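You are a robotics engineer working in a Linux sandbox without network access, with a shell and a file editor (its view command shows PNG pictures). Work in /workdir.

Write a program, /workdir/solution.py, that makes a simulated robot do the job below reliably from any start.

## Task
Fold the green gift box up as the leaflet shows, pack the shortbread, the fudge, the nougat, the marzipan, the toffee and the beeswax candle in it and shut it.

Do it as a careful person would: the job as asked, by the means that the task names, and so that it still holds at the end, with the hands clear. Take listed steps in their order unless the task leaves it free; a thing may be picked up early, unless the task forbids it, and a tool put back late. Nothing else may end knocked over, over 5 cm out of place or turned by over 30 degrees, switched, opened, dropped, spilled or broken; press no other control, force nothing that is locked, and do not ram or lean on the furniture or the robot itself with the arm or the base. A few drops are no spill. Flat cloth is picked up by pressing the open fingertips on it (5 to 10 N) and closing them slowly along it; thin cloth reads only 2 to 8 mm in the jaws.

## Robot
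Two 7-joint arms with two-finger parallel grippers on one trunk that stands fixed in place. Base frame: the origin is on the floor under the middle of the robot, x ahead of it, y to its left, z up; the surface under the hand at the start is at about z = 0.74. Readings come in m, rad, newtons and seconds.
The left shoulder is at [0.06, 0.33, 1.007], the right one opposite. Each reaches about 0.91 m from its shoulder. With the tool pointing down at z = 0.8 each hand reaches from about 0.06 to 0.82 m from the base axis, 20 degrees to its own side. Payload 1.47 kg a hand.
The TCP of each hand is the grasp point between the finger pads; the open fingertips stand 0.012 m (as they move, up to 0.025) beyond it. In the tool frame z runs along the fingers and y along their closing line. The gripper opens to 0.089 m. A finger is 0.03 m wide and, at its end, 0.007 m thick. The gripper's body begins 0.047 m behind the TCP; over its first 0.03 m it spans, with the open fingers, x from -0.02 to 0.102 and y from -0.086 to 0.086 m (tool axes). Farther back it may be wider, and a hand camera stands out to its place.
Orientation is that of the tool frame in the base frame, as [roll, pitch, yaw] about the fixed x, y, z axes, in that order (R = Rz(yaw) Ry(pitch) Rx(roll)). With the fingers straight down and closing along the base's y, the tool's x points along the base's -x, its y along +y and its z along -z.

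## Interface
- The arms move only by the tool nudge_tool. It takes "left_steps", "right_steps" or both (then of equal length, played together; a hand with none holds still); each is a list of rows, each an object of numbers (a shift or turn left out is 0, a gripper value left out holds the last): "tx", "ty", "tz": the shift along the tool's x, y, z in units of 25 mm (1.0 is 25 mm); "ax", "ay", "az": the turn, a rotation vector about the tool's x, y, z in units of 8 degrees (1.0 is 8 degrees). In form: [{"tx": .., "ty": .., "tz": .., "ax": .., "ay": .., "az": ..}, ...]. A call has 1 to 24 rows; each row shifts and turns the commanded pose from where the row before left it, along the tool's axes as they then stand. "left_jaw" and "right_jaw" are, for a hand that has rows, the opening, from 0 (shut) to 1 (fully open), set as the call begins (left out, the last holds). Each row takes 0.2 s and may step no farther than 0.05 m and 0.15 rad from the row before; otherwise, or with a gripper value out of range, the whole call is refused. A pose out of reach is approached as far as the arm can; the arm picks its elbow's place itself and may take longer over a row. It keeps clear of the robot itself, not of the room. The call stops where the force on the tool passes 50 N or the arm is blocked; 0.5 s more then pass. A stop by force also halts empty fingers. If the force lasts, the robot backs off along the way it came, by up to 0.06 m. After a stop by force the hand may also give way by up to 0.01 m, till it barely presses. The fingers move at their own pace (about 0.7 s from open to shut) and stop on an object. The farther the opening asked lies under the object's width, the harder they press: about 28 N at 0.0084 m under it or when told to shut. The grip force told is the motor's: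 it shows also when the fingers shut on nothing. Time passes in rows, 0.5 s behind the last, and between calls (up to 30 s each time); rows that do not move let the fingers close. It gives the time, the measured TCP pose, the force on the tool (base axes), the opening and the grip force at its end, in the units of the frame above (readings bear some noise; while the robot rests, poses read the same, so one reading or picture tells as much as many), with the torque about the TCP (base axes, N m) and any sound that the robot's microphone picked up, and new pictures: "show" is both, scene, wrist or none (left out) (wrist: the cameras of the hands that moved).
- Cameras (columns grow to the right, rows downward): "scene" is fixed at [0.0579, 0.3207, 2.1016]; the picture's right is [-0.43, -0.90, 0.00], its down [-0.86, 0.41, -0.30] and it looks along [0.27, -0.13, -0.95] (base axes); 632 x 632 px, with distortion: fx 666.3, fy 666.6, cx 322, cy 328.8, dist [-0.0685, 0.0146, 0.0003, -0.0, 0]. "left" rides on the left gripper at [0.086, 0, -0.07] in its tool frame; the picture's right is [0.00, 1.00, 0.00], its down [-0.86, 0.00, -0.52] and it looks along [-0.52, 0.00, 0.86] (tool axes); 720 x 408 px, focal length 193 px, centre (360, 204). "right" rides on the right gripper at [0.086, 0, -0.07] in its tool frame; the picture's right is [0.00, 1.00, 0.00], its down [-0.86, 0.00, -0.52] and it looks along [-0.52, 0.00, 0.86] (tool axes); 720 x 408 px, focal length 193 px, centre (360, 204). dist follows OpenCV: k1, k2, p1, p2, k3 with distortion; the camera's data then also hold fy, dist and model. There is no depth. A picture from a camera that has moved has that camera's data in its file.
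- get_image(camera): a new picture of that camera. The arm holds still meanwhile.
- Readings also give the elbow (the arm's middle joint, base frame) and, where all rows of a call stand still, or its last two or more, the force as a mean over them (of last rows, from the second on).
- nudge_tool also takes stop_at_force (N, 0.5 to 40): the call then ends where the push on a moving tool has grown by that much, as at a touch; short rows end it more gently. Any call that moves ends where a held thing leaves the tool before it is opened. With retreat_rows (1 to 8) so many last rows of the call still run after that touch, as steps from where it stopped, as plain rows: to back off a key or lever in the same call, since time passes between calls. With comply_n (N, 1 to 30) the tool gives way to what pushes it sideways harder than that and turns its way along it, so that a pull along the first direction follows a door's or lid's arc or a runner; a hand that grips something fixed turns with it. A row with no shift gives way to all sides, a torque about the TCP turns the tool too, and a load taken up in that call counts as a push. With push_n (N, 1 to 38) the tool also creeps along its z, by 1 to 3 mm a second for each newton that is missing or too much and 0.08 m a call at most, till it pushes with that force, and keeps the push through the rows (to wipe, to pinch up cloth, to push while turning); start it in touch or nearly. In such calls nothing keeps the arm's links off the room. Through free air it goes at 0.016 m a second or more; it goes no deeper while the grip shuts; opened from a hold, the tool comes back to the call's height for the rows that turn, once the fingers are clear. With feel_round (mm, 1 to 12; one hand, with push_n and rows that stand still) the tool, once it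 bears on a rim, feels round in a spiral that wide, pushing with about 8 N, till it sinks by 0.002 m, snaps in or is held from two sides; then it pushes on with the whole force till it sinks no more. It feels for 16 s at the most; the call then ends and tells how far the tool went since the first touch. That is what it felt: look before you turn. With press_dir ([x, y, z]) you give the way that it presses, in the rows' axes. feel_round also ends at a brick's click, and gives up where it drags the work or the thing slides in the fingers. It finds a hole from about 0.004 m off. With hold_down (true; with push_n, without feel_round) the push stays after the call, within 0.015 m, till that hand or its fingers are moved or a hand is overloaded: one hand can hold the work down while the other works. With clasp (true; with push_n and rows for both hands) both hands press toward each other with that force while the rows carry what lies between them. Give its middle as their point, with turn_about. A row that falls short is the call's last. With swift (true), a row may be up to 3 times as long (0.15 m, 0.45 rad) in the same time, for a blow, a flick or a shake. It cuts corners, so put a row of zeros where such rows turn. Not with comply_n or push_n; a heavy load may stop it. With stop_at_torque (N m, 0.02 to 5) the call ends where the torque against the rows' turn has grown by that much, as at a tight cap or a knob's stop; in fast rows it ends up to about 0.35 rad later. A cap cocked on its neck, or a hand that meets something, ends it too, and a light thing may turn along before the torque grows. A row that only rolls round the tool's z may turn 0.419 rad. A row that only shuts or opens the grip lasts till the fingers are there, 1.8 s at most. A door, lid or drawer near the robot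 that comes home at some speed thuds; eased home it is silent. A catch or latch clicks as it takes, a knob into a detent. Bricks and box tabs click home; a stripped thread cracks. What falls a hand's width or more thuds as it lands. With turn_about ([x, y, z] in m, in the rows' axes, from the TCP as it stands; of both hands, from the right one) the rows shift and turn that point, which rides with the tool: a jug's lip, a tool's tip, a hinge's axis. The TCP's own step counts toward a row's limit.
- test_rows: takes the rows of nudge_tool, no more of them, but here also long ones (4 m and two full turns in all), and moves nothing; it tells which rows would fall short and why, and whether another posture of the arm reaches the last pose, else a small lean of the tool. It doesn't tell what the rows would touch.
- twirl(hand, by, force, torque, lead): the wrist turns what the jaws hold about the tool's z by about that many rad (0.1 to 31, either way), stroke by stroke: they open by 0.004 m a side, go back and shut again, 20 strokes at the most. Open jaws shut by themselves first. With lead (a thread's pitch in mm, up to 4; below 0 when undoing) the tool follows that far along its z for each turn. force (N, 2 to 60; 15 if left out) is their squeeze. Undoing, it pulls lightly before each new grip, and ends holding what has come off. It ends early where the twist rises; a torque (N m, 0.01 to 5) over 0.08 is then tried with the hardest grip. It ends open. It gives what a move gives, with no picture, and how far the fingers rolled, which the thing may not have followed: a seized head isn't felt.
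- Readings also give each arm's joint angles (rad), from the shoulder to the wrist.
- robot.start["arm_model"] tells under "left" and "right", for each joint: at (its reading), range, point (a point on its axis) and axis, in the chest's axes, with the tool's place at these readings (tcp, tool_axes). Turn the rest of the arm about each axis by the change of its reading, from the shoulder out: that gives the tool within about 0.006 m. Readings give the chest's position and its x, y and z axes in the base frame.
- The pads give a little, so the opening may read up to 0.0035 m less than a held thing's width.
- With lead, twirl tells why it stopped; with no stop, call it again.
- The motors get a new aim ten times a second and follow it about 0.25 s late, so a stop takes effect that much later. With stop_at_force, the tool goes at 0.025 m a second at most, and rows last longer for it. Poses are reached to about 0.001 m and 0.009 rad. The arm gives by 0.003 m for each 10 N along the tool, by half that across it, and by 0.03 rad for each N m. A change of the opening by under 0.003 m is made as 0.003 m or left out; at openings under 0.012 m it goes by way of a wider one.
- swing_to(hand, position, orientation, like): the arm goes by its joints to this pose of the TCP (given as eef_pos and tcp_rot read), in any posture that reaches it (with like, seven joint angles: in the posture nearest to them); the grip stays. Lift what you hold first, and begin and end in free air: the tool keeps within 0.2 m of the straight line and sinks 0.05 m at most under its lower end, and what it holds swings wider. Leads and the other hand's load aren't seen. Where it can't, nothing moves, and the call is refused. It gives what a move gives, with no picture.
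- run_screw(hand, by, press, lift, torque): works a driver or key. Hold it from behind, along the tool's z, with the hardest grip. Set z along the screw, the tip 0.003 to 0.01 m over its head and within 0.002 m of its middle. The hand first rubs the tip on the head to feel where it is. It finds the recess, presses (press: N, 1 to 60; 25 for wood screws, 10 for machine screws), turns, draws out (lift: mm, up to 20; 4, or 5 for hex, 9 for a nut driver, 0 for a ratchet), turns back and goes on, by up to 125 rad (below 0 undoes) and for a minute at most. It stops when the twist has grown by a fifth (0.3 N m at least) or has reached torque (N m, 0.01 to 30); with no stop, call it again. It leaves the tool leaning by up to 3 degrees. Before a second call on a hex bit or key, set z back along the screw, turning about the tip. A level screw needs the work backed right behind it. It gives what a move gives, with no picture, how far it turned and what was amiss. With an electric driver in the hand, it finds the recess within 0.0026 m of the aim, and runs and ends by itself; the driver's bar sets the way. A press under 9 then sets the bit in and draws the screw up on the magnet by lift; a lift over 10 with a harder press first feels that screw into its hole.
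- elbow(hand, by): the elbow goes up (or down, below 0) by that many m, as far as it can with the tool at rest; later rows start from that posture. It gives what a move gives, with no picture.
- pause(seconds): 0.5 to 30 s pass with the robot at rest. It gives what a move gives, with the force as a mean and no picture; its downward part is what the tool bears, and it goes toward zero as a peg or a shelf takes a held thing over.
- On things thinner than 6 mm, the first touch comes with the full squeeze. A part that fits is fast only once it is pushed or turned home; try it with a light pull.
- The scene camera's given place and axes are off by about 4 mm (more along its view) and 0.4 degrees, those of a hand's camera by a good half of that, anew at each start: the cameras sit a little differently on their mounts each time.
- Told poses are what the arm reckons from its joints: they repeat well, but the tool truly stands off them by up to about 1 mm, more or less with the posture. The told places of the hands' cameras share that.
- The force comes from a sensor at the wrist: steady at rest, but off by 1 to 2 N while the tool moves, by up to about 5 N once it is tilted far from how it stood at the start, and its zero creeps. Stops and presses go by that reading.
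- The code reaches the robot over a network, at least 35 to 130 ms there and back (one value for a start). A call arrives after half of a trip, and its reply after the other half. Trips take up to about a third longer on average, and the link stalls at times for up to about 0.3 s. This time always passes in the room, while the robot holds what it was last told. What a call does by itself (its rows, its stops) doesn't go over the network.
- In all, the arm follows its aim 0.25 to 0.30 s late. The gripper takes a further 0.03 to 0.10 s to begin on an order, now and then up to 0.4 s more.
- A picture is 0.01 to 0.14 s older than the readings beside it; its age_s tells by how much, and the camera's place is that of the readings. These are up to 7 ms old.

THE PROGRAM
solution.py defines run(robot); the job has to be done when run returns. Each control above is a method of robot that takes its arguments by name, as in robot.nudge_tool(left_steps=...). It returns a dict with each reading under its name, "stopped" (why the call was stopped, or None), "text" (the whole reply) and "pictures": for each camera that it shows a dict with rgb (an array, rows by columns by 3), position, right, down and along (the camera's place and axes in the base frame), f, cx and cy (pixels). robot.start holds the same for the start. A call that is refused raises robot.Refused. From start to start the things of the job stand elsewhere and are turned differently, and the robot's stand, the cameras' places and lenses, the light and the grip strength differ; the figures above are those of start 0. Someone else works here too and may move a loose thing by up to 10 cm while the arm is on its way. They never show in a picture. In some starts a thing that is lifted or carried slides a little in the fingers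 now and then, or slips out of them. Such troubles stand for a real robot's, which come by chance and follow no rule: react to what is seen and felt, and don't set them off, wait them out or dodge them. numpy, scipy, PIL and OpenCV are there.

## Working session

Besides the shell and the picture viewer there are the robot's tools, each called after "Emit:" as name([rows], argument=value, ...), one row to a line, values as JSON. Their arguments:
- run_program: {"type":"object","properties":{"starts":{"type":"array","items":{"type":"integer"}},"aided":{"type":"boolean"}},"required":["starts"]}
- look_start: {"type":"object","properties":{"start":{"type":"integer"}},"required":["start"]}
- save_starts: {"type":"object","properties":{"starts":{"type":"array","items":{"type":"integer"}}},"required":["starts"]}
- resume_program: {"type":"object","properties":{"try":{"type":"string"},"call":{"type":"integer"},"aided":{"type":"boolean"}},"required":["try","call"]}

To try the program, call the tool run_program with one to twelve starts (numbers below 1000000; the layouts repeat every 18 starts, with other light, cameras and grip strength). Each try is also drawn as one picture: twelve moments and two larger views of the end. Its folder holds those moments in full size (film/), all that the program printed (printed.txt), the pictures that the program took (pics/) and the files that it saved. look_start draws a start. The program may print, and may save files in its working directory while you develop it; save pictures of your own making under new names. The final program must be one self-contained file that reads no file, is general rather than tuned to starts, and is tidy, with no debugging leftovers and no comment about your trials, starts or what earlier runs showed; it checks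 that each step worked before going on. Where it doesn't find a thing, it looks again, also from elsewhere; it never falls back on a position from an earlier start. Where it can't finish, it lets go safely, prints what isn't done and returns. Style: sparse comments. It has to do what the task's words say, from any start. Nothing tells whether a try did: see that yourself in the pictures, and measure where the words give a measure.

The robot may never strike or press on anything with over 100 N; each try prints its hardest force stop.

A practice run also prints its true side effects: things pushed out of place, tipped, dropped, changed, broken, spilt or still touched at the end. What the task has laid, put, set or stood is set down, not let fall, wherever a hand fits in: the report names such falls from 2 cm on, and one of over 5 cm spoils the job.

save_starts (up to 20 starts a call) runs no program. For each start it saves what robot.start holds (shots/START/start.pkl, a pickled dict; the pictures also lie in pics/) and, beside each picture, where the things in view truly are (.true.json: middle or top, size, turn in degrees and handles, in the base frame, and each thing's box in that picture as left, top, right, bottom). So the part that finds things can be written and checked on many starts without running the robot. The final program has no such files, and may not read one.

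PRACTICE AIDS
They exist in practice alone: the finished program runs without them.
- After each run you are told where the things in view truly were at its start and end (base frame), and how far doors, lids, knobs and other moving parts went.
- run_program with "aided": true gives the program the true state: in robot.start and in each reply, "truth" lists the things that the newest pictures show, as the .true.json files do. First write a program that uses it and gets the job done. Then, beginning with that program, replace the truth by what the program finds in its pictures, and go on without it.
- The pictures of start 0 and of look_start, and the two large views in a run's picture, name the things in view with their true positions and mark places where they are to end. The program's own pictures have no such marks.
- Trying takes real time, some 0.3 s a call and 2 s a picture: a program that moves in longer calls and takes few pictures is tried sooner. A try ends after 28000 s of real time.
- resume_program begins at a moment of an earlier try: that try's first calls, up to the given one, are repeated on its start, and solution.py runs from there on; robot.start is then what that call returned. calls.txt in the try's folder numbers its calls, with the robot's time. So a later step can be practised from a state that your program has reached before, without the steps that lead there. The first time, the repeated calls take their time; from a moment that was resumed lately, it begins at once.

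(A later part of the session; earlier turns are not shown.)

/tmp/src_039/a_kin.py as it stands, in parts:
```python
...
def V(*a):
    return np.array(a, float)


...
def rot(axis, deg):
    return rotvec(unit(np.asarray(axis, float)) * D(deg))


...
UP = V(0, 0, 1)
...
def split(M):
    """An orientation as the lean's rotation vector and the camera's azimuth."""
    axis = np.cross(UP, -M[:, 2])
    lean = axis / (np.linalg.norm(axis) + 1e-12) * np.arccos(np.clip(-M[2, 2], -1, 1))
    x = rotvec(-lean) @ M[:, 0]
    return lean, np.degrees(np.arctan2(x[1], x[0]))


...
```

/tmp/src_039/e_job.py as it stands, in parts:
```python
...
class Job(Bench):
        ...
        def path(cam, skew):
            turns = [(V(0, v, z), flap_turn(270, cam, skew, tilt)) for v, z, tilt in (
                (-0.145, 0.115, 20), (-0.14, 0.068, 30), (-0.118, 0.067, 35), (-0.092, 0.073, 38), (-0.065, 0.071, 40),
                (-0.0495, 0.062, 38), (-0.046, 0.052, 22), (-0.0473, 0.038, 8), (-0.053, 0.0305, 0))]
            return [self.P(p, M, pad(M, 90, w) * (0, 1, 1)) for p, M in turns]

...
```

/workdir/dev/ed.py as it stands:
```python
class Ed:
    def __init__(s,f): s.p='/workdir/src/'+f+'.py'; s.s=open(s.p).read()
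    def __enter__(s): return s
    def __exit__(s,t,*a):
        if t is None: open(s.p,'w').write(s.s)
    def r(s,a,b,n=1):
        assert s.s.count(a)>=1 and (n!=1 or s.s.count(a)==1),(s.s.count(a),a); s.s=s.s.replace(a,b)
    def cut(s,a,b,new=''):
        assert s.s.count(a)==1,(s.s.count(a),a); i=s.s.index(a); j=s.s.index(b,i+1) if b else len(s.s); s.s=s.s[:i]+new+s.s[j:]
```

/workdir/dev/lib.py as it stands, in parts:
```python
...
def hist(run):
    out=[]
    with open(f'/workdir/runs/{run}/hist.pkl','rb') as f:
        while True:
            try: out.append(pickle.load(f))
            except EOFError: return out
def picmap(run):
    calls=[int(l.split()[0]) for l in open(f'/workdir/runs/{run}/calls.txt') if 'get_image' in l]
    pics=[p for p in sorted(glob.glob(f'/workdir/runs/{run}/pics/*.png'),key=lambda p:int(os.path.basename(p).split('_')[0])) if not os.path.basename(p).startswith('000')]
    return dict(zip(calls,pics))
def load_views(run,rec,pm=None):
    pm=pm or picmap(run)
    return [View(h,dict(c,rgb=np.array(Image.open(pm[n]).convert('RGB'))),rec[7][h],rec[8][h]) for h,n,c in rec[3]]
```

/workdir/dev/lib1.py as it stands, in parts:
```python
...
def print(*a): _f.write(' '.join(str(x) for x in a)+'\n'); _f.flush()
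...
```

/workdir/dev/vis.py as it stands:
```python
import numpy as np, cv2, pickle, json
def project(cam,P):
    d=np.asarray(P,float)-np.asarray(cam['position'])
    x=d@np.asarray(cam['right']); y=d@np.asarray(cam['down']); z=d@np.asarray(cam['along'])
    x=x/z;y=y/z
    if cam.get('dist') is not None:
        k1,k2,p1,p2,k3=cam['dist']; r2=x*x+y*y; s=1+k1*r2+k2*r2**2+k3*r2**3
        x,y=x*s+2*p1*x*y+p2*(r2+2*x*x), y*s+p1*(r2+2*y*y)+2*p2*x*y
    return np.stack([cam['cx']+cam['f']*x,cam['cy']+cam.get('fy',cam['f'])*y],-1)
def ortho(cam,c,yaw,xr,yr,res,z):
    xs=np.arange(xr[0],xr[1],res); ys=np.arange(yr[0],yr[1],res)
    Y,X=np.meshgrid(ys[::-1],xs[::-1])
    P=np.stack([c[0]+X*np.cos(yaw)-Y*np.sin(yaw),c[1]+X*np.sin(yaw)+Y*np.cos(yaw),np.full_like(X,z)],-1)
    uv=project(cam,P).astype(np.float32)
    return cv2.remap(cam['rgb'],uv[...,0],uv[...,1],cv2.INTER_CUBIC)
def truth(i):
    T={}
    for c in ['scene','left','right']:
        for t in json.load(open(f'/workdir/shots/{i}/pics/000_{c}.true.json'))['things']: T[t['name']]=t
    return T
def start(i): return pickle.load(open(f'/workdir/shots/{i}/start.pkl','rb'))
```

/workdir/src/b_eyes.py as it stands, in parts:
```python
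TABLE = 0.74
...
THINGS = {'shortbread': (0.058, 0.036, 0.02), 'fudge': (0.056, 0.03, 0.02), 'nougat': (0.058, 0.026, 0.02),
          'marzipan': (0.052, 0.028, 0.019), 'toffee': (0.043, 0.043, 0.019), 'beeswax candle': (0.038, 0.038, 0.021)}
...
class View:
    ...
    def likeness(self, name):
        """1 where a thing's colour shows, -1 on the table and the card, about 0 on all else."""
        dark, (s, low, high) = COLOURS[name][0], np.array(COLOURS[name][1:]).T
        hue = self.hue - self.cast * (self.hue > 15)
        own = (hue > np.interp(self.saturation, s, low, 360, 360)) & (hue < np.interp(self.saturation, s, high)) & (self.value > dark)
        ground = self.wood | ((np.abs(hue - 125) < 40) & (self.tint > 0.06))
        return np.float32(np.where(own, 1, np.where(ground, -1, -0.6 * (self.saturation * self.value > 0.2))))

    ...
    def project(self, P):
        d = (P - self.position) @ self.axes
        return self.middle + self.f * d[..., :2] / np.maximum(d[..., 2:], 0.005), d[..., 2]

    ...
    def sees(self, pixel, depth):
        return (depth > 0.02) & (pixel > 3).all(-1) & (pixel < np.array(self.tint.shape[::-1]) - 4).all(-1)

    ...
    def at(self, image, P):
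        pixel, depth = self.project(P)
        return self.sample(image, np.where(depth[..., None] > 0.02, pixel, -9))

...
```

View /workdir/pics/m.png

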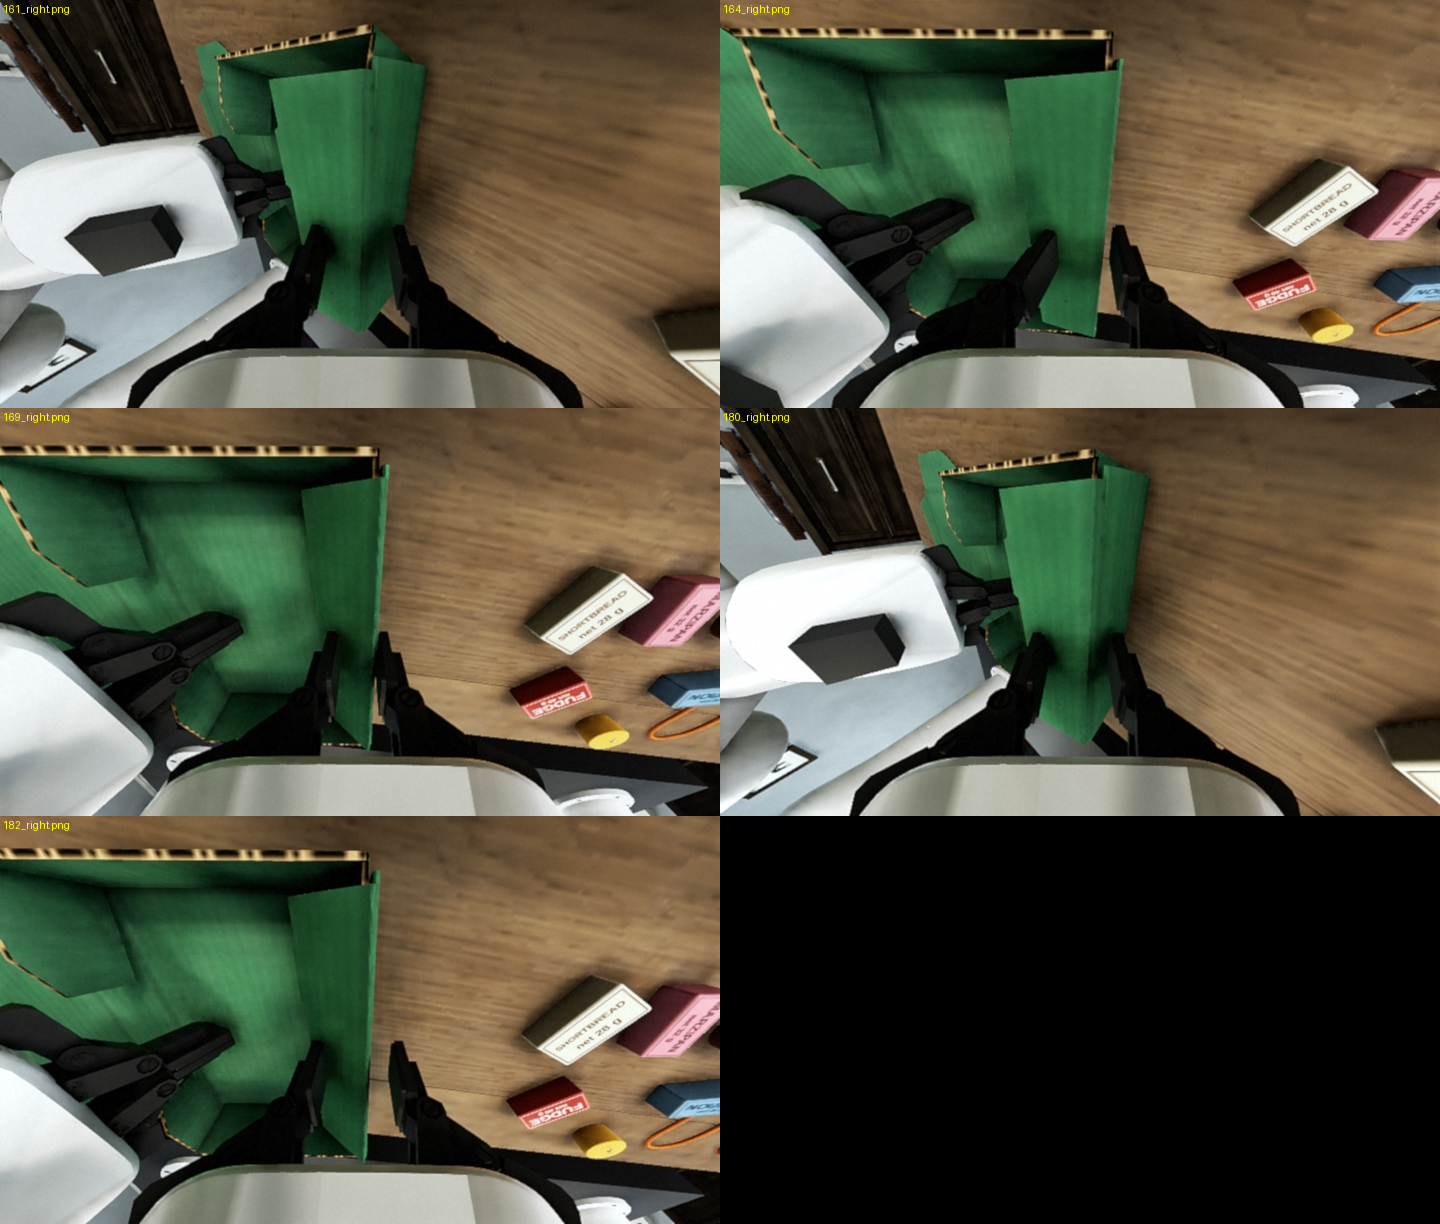

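```bash
cd /workdir && cat > /tmp/e1.py <<'EOF'
import sys; sys.path.insert(0,'dev')
from ed import Ed
with Ed('e_job') as e:
    e.r("for t in (0, 35, 70, -30, -60)]", "for t in (0, 35, 70, -30)]")
    e.r("self.g, self.box, 0.042, ('front wall', 'inner wall')", "self.g, self.box, 0.043, ('front wall', 'inner wall')")
    e.r("""(-0.145, 0.115, 20), (-0.14, 0.068, 30), (-0.118, 0.067, 35), (-0.092, 0.073, 38), (-0.065, 0.071, 40),
                (-0.0495, 0.062, 38), (-0.046, 0.052, 22), (-0.0473, 0.038, 8), (-0.053, 0.0305, 0))]""",
        """(-0.145, 0.115, 20), (-0.14, 0.072, 30), (-0.118, 0.072, 35), (-0.092, 0.078, 38), (-0.062, 0.076, 40),
                (-0.0425, 0.065, 34), (-0.0405, 0.052, 25), (-0.046, 0.038, 11), (-0.053, 0.0305, 0))]""")
    e.r("(51, 20, 60, 82, 85)", "(51, 6, 59, 82, 85)")
EOF
python /tmp/e1.py; grep -A12 'STEP folding the tuck' runs/039_start5/log.txt | cut -c1-200; grep -h ' hold t' runs/039_start*/log.txt | awk '{print $4}' | sort | uniq -c; for s in 11 14; do awk '/^STEP packing/{p=1} p' runs/039_start$s/log.txt | cut -c1-190 | tail -42; done
```

```text
STEP folding the tuck ('tuck',)
arrange left score 0.64 cost 0.02 0.21 moves 2 hold (-0.03, 0.17, 0.003) -90.0 [ 27. -19.   0.]
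#276 see () t=411.7 agree=[224.  24.] d=[ 0.4 -0.3  0. ] err [ 0.5 -1.8 -0.4] base=38 fw=85? wt=86? iw=94? ns=89 nfe=90? nbe=84 nwg=94 fs=91? ffe=90? fbe=84 fwg=95
   stopped: stopped in row 10 (right hand): the arm was blocked; the commanded pose is now the measured one
#282 see ('tuck',) t=421.2 agree=[245.  16.] d=[-0.4 -0.2 -0. ] err [ 0.1 -2.  -0.4] base=38 fw=85? wt=86? iw=94? tuck=0 ns=89 nfe=90? nbe=84 nwg=94 fs=89? ffe=90? fbe=84 fwg=95
RETRY
arrange left score 0.63 cost 0.02 0.21 moves 2 hold (-0.03, 0.17, 0.003) -90.0 [ 27. -19.   0.]
resync [1.2 1.  2.2] [ 0.001  0.002 -0.006]
#287 see () t=426.8 agree=[238.  23.] d=[0.5 0.1 0. ] err [ 0.5 -1.9 -0.4] base=38 fw=85? wt=86? iw=94? tuck=0 ns=89 nfe=90? nbe=84 nwg=94 fs=89? ffe=90? fbe=84 fwg=95
   stopped: stopped in row 10 (right hand): the arm was blocked; the commanded pose is now the measured one
#293 see ('tuck',) t=436.0 agree=[232.  14.] d=[-0.4  0.2 -0. ] err [ 0.1 -1.7 -0.4] base=38 fw=85? wt=86? iw=94? tuck=0 ns=89 nfe=90? nbe=84 nwg=94 fs=89? ffe=90? fbe=84 fwg=95
RETRY
arrange left score 0.65 cost 0.02 0.21 moves 2 hold (-0.03, 0.17, 0.003) -90.0 [ 27. -19.   0.]
    114 l
     71 r
#362 spot fudge 0.85 local [ 2.8 35.6  3. ] 96.0 err [-0.5  1. ] -1 tilt 0 z [0.743, 0.763]
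STEP packing the nougat ('nougat',)
arrange right score 1.00 cost 0.00 0 moves 1 -75.0
#364 spot nougat 0.86 local [-143.6 -226.1    0. ] 112.0 err [ 0.8 -0.2] -1 tilt 0 z [0.74, 0.76]
#366 spot nougat 0.88 local [-143.6 -226.1    0. ] 112.0 err [ 0.8 -0.2] -1 tilt 0 z [0.74, 0.76]
#368 grip 0.026 0.0253 10.2 t=577.1 r p=[-143.1 -226.6    6.7] F=[-0.1  0.   0.1]  
arrange right score 1.00 cost 0.00 0 moves 1 -90.0
#372 see () t=581.6 agree=[158.  25.] d=[ 0.8 -2.4 -0. ] err [ 1.1 -6.  -0.7] fw=89(+6) wt=87 iw=92 bw=37 tuck=36(+3)? ns=89? nfe=90? nbe=85(-6) nwg=95? fs=89 ffe=90 fbe=85 fwg=99?
#374 set 0.0253 t=585.2 r p=[52.7 29.7 10. ] F=[-0.1  0.1  0.5]  
#377 spot nougat 0.86 local [52.4 31.4  3. ] 98.0 err [0.  0.8] 1 tilt 0 z [0.743, 0.763]
STEP packing the marzipan ('marzipan',)
arrange right score 1.00 cost 0.03 0 moves 1 -19.0
#379 spot marzipan 0.86 local [ -54.5 -116.2    0. ] 166.0 err [0.8 0.8] 0 tilt 0 z [0.74, 0.759]
#381 spot marzipan 0.79 local [ -54.5 -116.2    0. ] 166.0 err [0.8 0.8] 0 tilt 0 z [0.74, 0.759]
#383 grip 0.028 0.028 18.5 t=598.2 r p=[ -54.4 -116.4    6.8] F=[-0.  -0.2  0.2]  
arrange right score 1.00 cost 0.00 0 moves 1 -90.0
#387 see () t=602.7 agree=[173.  23.] d=[-0.9  5.7 -0. ] err [ 0.2 -0.4 -0.7] fw=89 wt=87 iw=92 bw=38? tuck=39(-5)? ns=89 nfe=90 nbe=79? nwg=98? fs=89 ffe=90 fbe=85 fwg=99?
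#389 set 0.028 t=606.4 r p=[  2.2 -29.9  11.5] F=[-1.3 -1.6  3.4]  
#392 spot marzipan 0.81 local [  2.3 -26.7   3. ] 98.0 err [-1.1  2.5] 1 tilt 0 z [0.743, 0.762]
STEP packing the toffee ('toffee',)
arrange right score 1.00 cost 0.02 0 moves 1 -157.0
#394 spot toffee 0.69 local [  66.1 -348.1    0. ] 0 err [-1.2 -1.2] -47 tilt 0 z [0.74, 0.759]
   stopped: stopped in row 2 (right hand): the force on the tool changed by as much as was asked; the commanded pose now lies on the row's line, as far along as t
RETRY
straighten right [ 0.52  0.55 -0.42  1.7   0.26  0.96  2.63]
arrange right score 1.00 cost 0.02 0 moves 1 -157.0
#399 spot toffee 0.72 local [  67.1 -348.2    0. ] 0 err [-0.2 -1.2] -47 tilt 0 z [0.74, 0.759]
   stopped: stopped in row 2 (right hand): the force on the tool changed by as much as was asked; the commanded pose now lies on the row's line, as far along as t
RETRY
arrange right score 1.00 cost 0.02 0 moves 1 -157.0
#403 spot toffee 0.72 local [  67.1 -348.2    0. ] 0 err [-0.2 -1.2] -47 tilt 0 z [0.74, 0.759]
   stopped: stopped in row 3 (right hand): the force on the tool changed by as much as was asked; the commanded pose now lies on the row's line, as far along as t
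RETRY
arrange right score 1.00 cost 0.02 0 moves 1 -157.0
#407 spot toffee 0.71 local [  66.1 -348.1    0. ] 0 err [-1.2 -1.2] -47 tilt 0 z [0.74, 0.759]
   stopped: stopped in row 2 (right hand): the force on the tool changed by as much as was asked; the commanded pose now lies on the row's line, as far along as t
RETRY
arrange right score 1.00 cost 0.02 0 moves 1 -157.0
#411 spot toffee 0.71 local [  66.1 -348.1    0. ] 0 err [-1.2 -1.2] -47 tilt 0 z [0.74, 0.759]
   stopped: stopped in row 3 (right hand): the force on the tool changed by as much as was asked; the commanded pose now lies on the row's line, as far along as t
RETRY
FAILED five tries did not work
STEP packing the shortbread ('shortbread',)
straighten right [ 1.04  0.41 -0.39  1.8   0.2   0.96  2.04]
arrange right score 1.00 cost 0.01 0 moves 1 -59.0
#311 spot shortbread 0.91 local [-131.7  -94.4    0. ] 124.0 err [0.1 0.2] -1 tilt 0 z [0.74, 0.76]
#313 spot shortbread 0.90 local [-131.7  -94.4    0. ] 126.0 err [0.1 0.2] 1 tilt 0 z [0.74, 0.76]
   stopped: stopped in row 7 (right hand): the force on the tool changed by as much as was asked; the commanded pose now lies on the row's line, as far along as t
RETRY
arrange right score 1.00 cost 0.12 0 moves 1 -59.0
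#317 spot shortbread 0.91 local [-131.7  -94.4    0. ] 126.0 err [0.1 0.2] 1 tilt 0 z [0.74, 0.76]
#319 spot shortbread 0.88 local [-131.7  -94.4    0. ] 126.0 err [0.1 0.2] 1 tilt 0 z [0.74, 0.76]
#321 grip 0.036 0.036 19.1 t=484.6 r p=[-132.3  -94.3    6.4] F=[0.1 0.2 0. ]  
   stopped: stopped in row 4 (right hand): the held thing left the tool; the commanded pose is now the measured one
#325 spot shortbread 0.91 local [-133.7  -94.2    0. ] 132.0 err [0.1 0.2] 1 tilt 0 z [0.74, 0.76]
RETRY
arrange right score 1.00 cost 0.07 0 moves 1 -53.0
#327 spot shortbread 0.91 local [-134.7  -94.1    0. ] 132.0 err [-0.9  0.2] 1 tilt 0 z [0.74, 0.76]
#329 spot shortbread 0.91 local [-134.7  -94.1    0. ] 132.0 err [-0.9  0.2] 1 tilt 0 z [0.74, 0.76]
#331 grip 0.036 0.036 18.5 t=497.5 r p=[-134.9  -94.2    6.9] F=[-0.  -0.5 -0.1]  
arrange right score 1.00 cost 0.00 0 moves 1 -90.0
   stopped: stopped in row 6 (right hand): the held thing left the tool; the commanded pose is now the measured one
#336 spot shortbread 0.00 local [-84.6   2.9   3. ] 26.0 err [24.1 68.3] -67 tilt 90 z [0.74, 0.776]
#336 spot shortbread 0.58 local [-120.9  -64.1    3. ] 108.0 err [-5.9 -1.7] 15 tilt 90 z [0.74, 0.776]
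RETRY
arrange right score 1.00 cost 0.65 0 moves 1 -167.0
#339 spot shortbread 0.73 local [-106.8  -64.4    0. ] 96.0 err [ 8.1 -0.7] 3 tilt 90 z [0.74, 0.776]
RETRY
arrange right score 1.00 cost 0.82 0 moves 1 -89.0
#343 spot shortbread 0.61 local [-111.4  -47.9    0. ] 92.0 err [ 2.1 15.3] -1 tilt 90 z [0.74, 0.776]
RETRY
FAILED five tries did not work
```

```bash
cd /workdir && cat dev/tfind.py dev/data.py; cat > dev/fence.py <<'EOF'
import sys; sys.path.insert(0,'dev')
from lib import *
run=sys.argv[1]; H=hist(run); pm=picmap(run); ims=[]
for c in map(int,sys.argv[2:]):
    rec=[r for r in H if r[0] in('spot','see') and r[1]==c][0]; job=[r for r in H if r[0]=='job' and r[1]<=c][-1]
    v=load_views(run,rec,pm)[-1]; im=cv2.resize(v.picture['rgb'],None,fx=1.5,fy=1.5)
    for p in v.project(np.c_[job[4][0],np.full(len(job[4][0]),TABLE)])[0]: cv2.circle(im,tuple(np.int32(p*1.5)),2,(255,0,0),-1)
    ims.append(im)
Image.fromarray(np.vstack(ims)).save('pics/m.png')
EOF
python dev/fence.py 039_start11 379 394
```

```text
import sys; sys.path.insert(0,'/workdir/dev')
from data import *
def test(E,v,T,names,tag,out,centre):
    for n in names:
        t=T[n]; c=V(*t['centre'][:2],t['foot_top_z'][0]); px,d=v.project(c)
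        vis_=v.sees(px,d) and 20<px[1]<225 and d<.42
        if c[2]>.742: s,m,y=E.find(n,[v],c+V(.004,-.003,0),0.03,.743)
        else: s,m,y=E.find(n,[v],centre-V(0,.24,0),0.33)
        out.append((tag,n,vis_,s,np.linalg.norm((m-c)[:2])*1000,abs((y-t['yaw']+90)%180-90)*(t['size'][0]>.05),c[2]>.742))
def one(a):
    out=[]
    if isinstance(a,int):
        st=start(a); E=Eyes(st); T=truth(a)
        test(E,[v for v in E.views(st) if v.hand==R][0],T,THINGS,f'shot{a}',out,V(*T['green gift box']['centre']))
    else:
        E=Eyes(start(0)); k=0
        for run,r,pm,x in records([a],('see','spot')):
            k+=1
            if r[0]=='spot' or k%5==1: test(E,load_views(run,r,pm)[-1],r[5],[r[2]] if r[0]=='spot' else [n for n in THINGS if n in r[6] and r[5][n]['foot_top_z'][0]<.742],f'{a}#{r[1]}',out,V(*x[:2],.74))
    return out
if __name__=='__main__':
    from multiprocessing import Pool
    with Pool(2) as p: O=sum(p.map(one,sys.argv[1:] or list(range(18))+[f'038_start{i}' for i in(13,3,1,7,8,12)],1),[])
    for n in THINGS:
        good=[o for o in O if o[1]==n and o[2] and o[4]<12]; bad=[o for o in O if o[1]==n and o[4]>=12]
        print(n,len(good),'score',np.percentile([o[3] for o in good],(0,10,50)).round(2),'in box',[round(o[3],2) for o in good if o[6]],'err',np.percentile([o[4] for o in good],(50,100)).round(1),max(o[5] for o in good),'false',sorted((round(o[3],2),o[0]) for o in bad)[-2:],'missed',[(o[0],round(o[3],2)) for o in bad if o[2]][:5])
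from lib import *
def true_state(box,prior,TRUTH,FRESH):
    x=prior.copy(); b=TRUTH['green gift box']
    for n in box.names:
        if n in FRESH and (prior[box.slot(n)] or abs(TRUTH[n]['now'])>3): x[box.slot(n)]=TRUTH[n]['now']
    x[:3]=*b['centre'][:2],b['yaw']
    if b['tilt']>5:
        x[:2]-=HALF_V*(1-np.cos(D(b['tilt'])))*az(b['yaw']+90)[:2]; x[box.slot('base')]=b['tilt']; x[box.slot('back wall')]=0
    return x
def records(runs,kinds=('see',)):
    box=Box()
    for run in runs:
        pm=picmap(run)
        for r in hist(run):
            if r[0] in kinds and r[5]: yield run,r,pm,true_state(box,r[4],r[5],r[6])
```

View /workdir/pics/m.png

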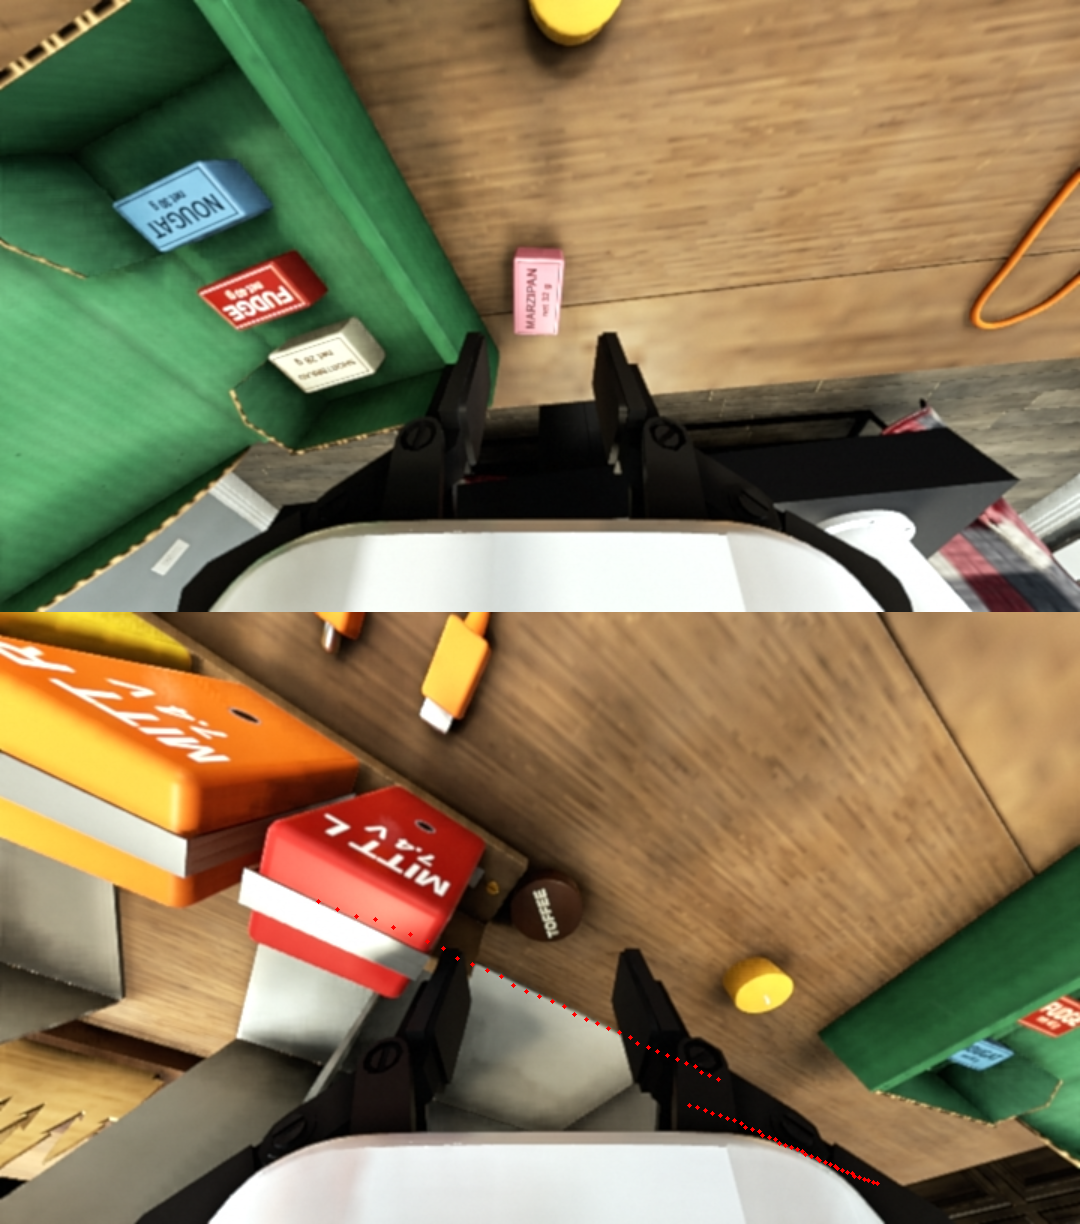

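```bash
cd /workdir && cat > dev/tcarve.py <<'EOF'
import sys; sys.path.insert(0,'dev')
from lib import *
rows=[]
for run in sys.argv[1:]:
    H=hist(run); pm=picmap(run)
    xs,ys,zs=np.arange(.25,.85,.008),np.arange(-.55,.25,.008),TABLE+np.arange(.012,.12,.012)
    P=np.stack(np.meshgrid(xs,ys,zs,indexing='ij'),-1); Q=P.reshape(len(xs),-1,3)
    votes=np.zeros(Q.shape[:2]); seen=votes.copy(); ims=[]
    def draw(solid):
        h=(solid.reshape(P.shape[:3])*(zs-TABLE)).max(2)
        im=cv2.applyColorMap(np.uint8(h/.11*255),cv2.COLORMAP_VIRIDIS)[::-1,::-1,::-1]
        im=cv2.resize(im,None,fx=4,fy=4,interpolation=0)
        for n,t in T.items():
            if 'centre' in t and 'gift' not in t['name']:
                c=(int(((ys[-1]-t['centre'][1])/.008+.5)*4),int(((xs[-1]-t['centre'][0])/.008+.5)*4)); cv2.circle(im,c,3,(255,0,0) if n in THINGS else (0,0,0),-1)
        ims.append(im)
    T={}
    for r in H:
        if r[0]=='see': T={**r[5],**T}
    for r in H:
        if r[0]=='spot': break
        if r[0]=='see':
            for v in load_views(run,r,pm):
                votes+=v.at(cv2.erode(np.float32(v.wood),np.ones((5,5))),Q)>.5; seen+=v.sees(*v.project(Q))
            if r[2]=='survey': draw(votes<1)
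    draw(votes<1); draw(votes<np.maximum(1,.06*seen))
    rows.append(np.hstack(ims))
Image.fromarray(np.vstack(rows)).save('pics/m.png')
EOF
python dev/tcarve.py 039_start11 039_start14 039_start9 039_start16
```

```text
(no output)
```

View /workdir/pics/m.png

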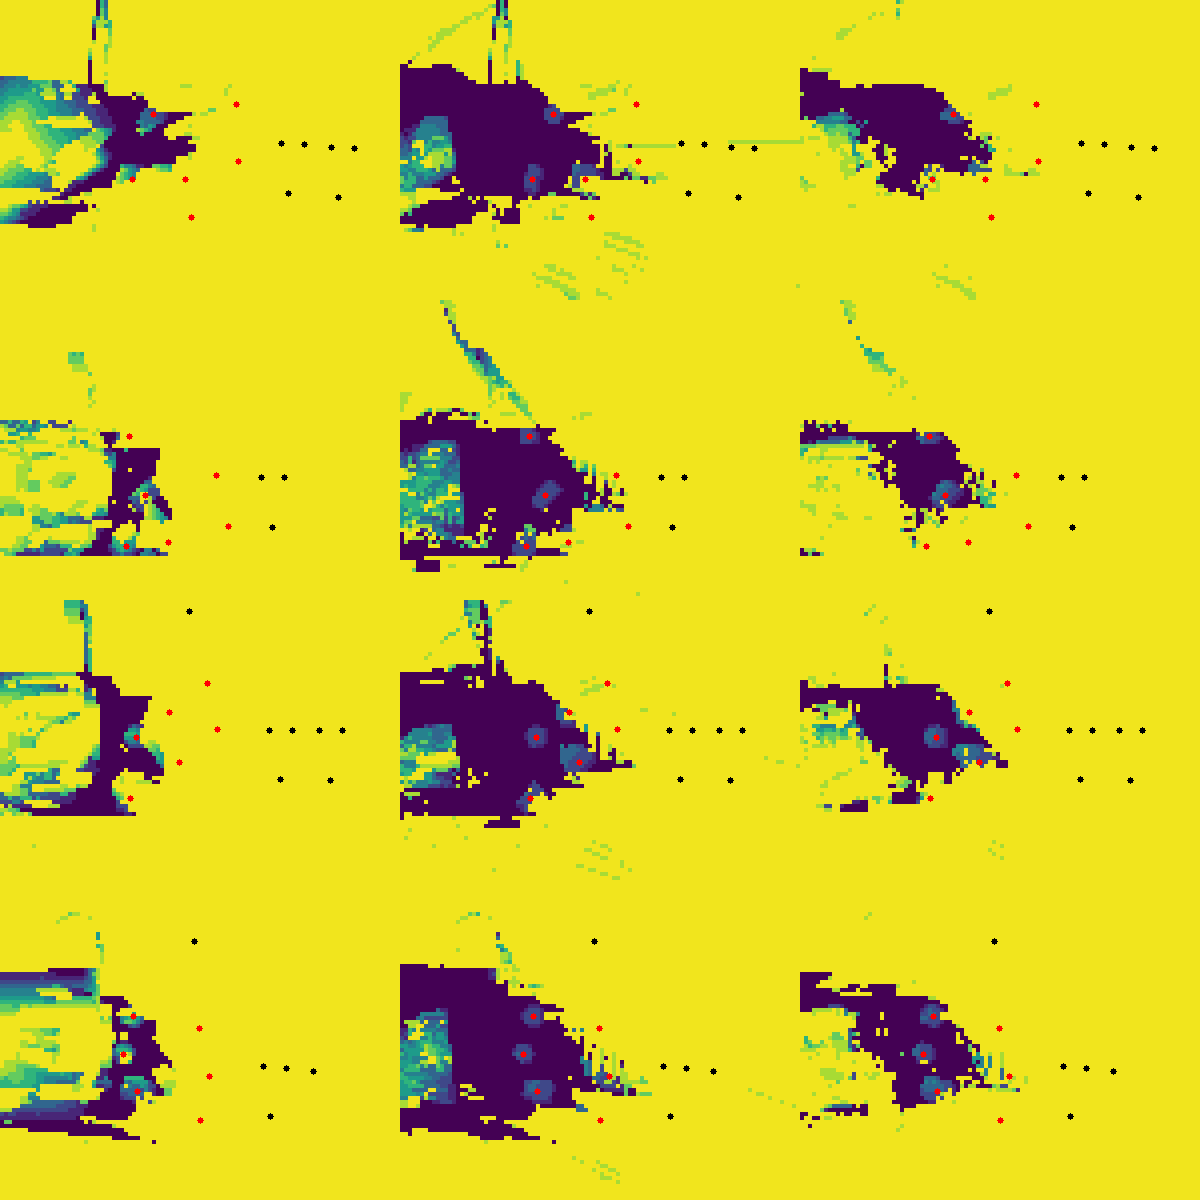

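```bash
cd /workdir && grep -H ' spot ' runs/039_start*/log.txt | awk '{print $4, $3, $1}' | sort -n | head -24; cat > dev/tcol.py <<'EOF'
import sys; sys.path.insert(0,'dev')
from lib import *
ims=[]
for a in sys.argv[1:]:
    run,c=a.split('#'); r=[r for r in hist(run) if r[0]=='spot' and r[1]==int(c)][0]; v=load_views(run,r)[-1]; t=r[5][r[2]]
    P=V(*t['centre'][:2],t['foot_top_z'][1]); x,y=np.int32(v.project(P)[0])
    G=P+np.stack(np.meshgrid(np.linspace(-.022,.022,20),np.linspace(-.011,.011,10),0),-1)[:,:,0]@rot(UP,t['yaw']).T
    print(a,r[2],'cast',round(v.cast,1),*[np.percentile(v.at(k,G),(10,50,90)).round(2) for k in (v.hue,v.saturation,v.value)])
    f=lambda im:cv2.resize(cv2.getRectSubPix(im,(110,110),(int(x),int(y))),None,fx=2.5,fy=2.5)
    ims.append(np.vstack([f(v.picture['rgb']),f(np.uint8(np.dstack([v.likeness(r[2])*127+128]*3)))]))
Image.fromarray(np.hstack(ims)).save('pics/m.png')
EOF
```

```text
0.00 shortbread runs/039_start14/log.txt:#336
candle beeswax runs/039_start10/log.txt:#393
candle beeswax runs/039_start10/log.txt:#395
candle beeswax runs/039_start10/log.txt:#406
candle beeswax runs/039_start10/log.txt:#408
candle beeswax runs/039_start15/log.txt:#378
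candle beeswax runs/039_start15/log.txt:#380
candle beeswax runs/039_start15/log.txt:#392
candle beeswax runs/039_start15/log.txt:#395
candle beeswax runs/039_start16/log.txt:#380
candle beeswax runs/039_start16/log.txt:#382
candle beeswax runs/039_start16/log.txt:#393
candle beeswax runs/039_start16/log.txt:#395
candle beeswax runs/039_start17/log.txt:#389
candle beeswax runs/039_start17/log.txt:#391
candle beeswax runs/039_start17/log.txt:#402
candle beeswax runs/039_start17/log.txt:#404
candle beeswax runs/039_start2/log.txt:#370
candle beeswax runs/039_start2/log.txt:#372
candle beeswax runs/039_start2/log.txt:#383
candle beeswax runs/039_start2/log.txt:#385
candle beeswax runs/039_start6/log.txt:#385
candle beeswax runs/039_start6/log.txt:#387
candle beeswax runs/039_start6/log.txt:#398
```

```bash
cd /workdir && grep -H ' spot ' runs/039_start*/log.txt | sed 's/beeswax //' | awk '{print $4, $3, $1}' | sort -n | head -50 | paste - -
```

```text
0.00 shortbread runs/039_start14/log.txt:#336	0.04 shortbread runs/039_start6/log.txt:#303
0.08 fudge runs/039_start10/log.txt:#319	0.43 marzipan runs/039_start15/log.txt:#341
0.43 marzipan runs/039_start15/log.txt:#341	0.44 marzipan runs/039_start15/log.txt:#325
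0.44 marzipan runs/039_start15/log.txt:#325	0.46 marzipan runs/039_start9/log.txt:#388
0.46 marzipan runs/039_start9/log.txt:#388	0.46 marzipan runs/039_start9/log.txt:#397
0.46 marzipan runs/039_start9/log.txt:#397	0.47 marzipan runs/039_start15/log.txt:#333
0.47 marzipan runs/039_start15/log.txt:#333	0.49 marzipan runs/039_start9/log.txt:#405
0.49 marzipan runs/039_start9/log.txt:#405	0.49 marzipan runs/039_start9/log.txt:#413
0.49 marzipan runs/039_start9/log.txt:#413	0.49 marzipan runs/039_start9/log.txt:#421
0.49 marzipan runs/039_start9/log.txt:#421	0.51 marzipan runs/039_start15/log.txt:#349
0.56 marzipan runs/039_start16/log.txt:#350	0.57 fudge runs/039_start17/log.txt:#317
0.57 nougat runs/039_start10/log.txt:#339	0.57 shortbread runs/039_start6/log.txt:#303
0.58 shortbread runs/039_start14/log.txt:#336	0.59 toffee runs/039_start16/log.txt:#378
0.61 shortbread runs/039_start14/log.txt:#343	0.65 toffee runs/039_start10/log.txt:#408
0.65 toffee runs/039_start15/log.txt:#395	0.66 toffee runs/039_start10/log.txt:#390
0.66 toffee runs/039_start2/log.txt:#368	0.68 toffee runs/039_start2/log.txt:#385
0.69 toffee runs/039_start11/log.txt:#394	0.69 toffee runs/039_start15/log.txt:#375
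0.69 toffee runs/039_start6/log.txt:#383	0.70 nougat runs/039_start17/log.txt:#352
0.70 toffee runs/039_start16/log.txt:#366	0.71 toffee runs/039_start11/log.txt:#407
0.71 toffee runs/039_start11/log.txt:#411	0.71 toffee runs/039_start16/log.txt:#395
0.71 toffee runs/039_start17/log.txt:#387	0.71 toffee runs/039_start17/log.txt:#404
0.72 marzipan runs/039_start16/log.txt:#348	0.72 toffee runs/039_start11/log.txt:#399
0.72 toffee runs/039_start11/log.txt:#403	0.72 toffee runs/039_start15/log.txt:#364
0.73 marzipan runs/039_start6/log.txt:#357	0.73 shortbread runs/039_start14/log.txt:#339
0.74 candle runs/039_start16/log.txt:#393	0.74 marzipan runs/039_start15/log.txt:#331
```

```bash
cd /workdir && python dev/tcol.py 039_start15#341 039_start9#388 039_start16#350 039_start10#339 039_start16#378 039_start10#408
```

```text
039_start15#341 marzipan cast -0.7 [-1.36  5.2  17.33] [0.15 0.29 0.39] [0.72 0.92 1.03]
039_start9#388 marzipan cast -0.3 [ -1.64  25.5  213.68] [0.02 0.04 0.21] [0.97 0.99 1.01]
039_start16#350 marzipan cast -0.5 [-2.14  9.84 26.07] [0.02 0.11 0.23] [0.94 1.01 1.02]
039_start10#339 nougat cast -0.7 [166.9  200.09 203.13] [0.02 0.11 0.27] [0.48 0.64 0.78]
039_start16#378 toffee cast 0.4 [20.91 23.76 37.32] [0.16 0.6  0.7 ] [0.23 0.37 0.79]
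039_start10#408 shortbread cast 0.4 [37.04 43.14 46.41] [0.08 0.1  0.16] [0.69 0.81 0.84]
```

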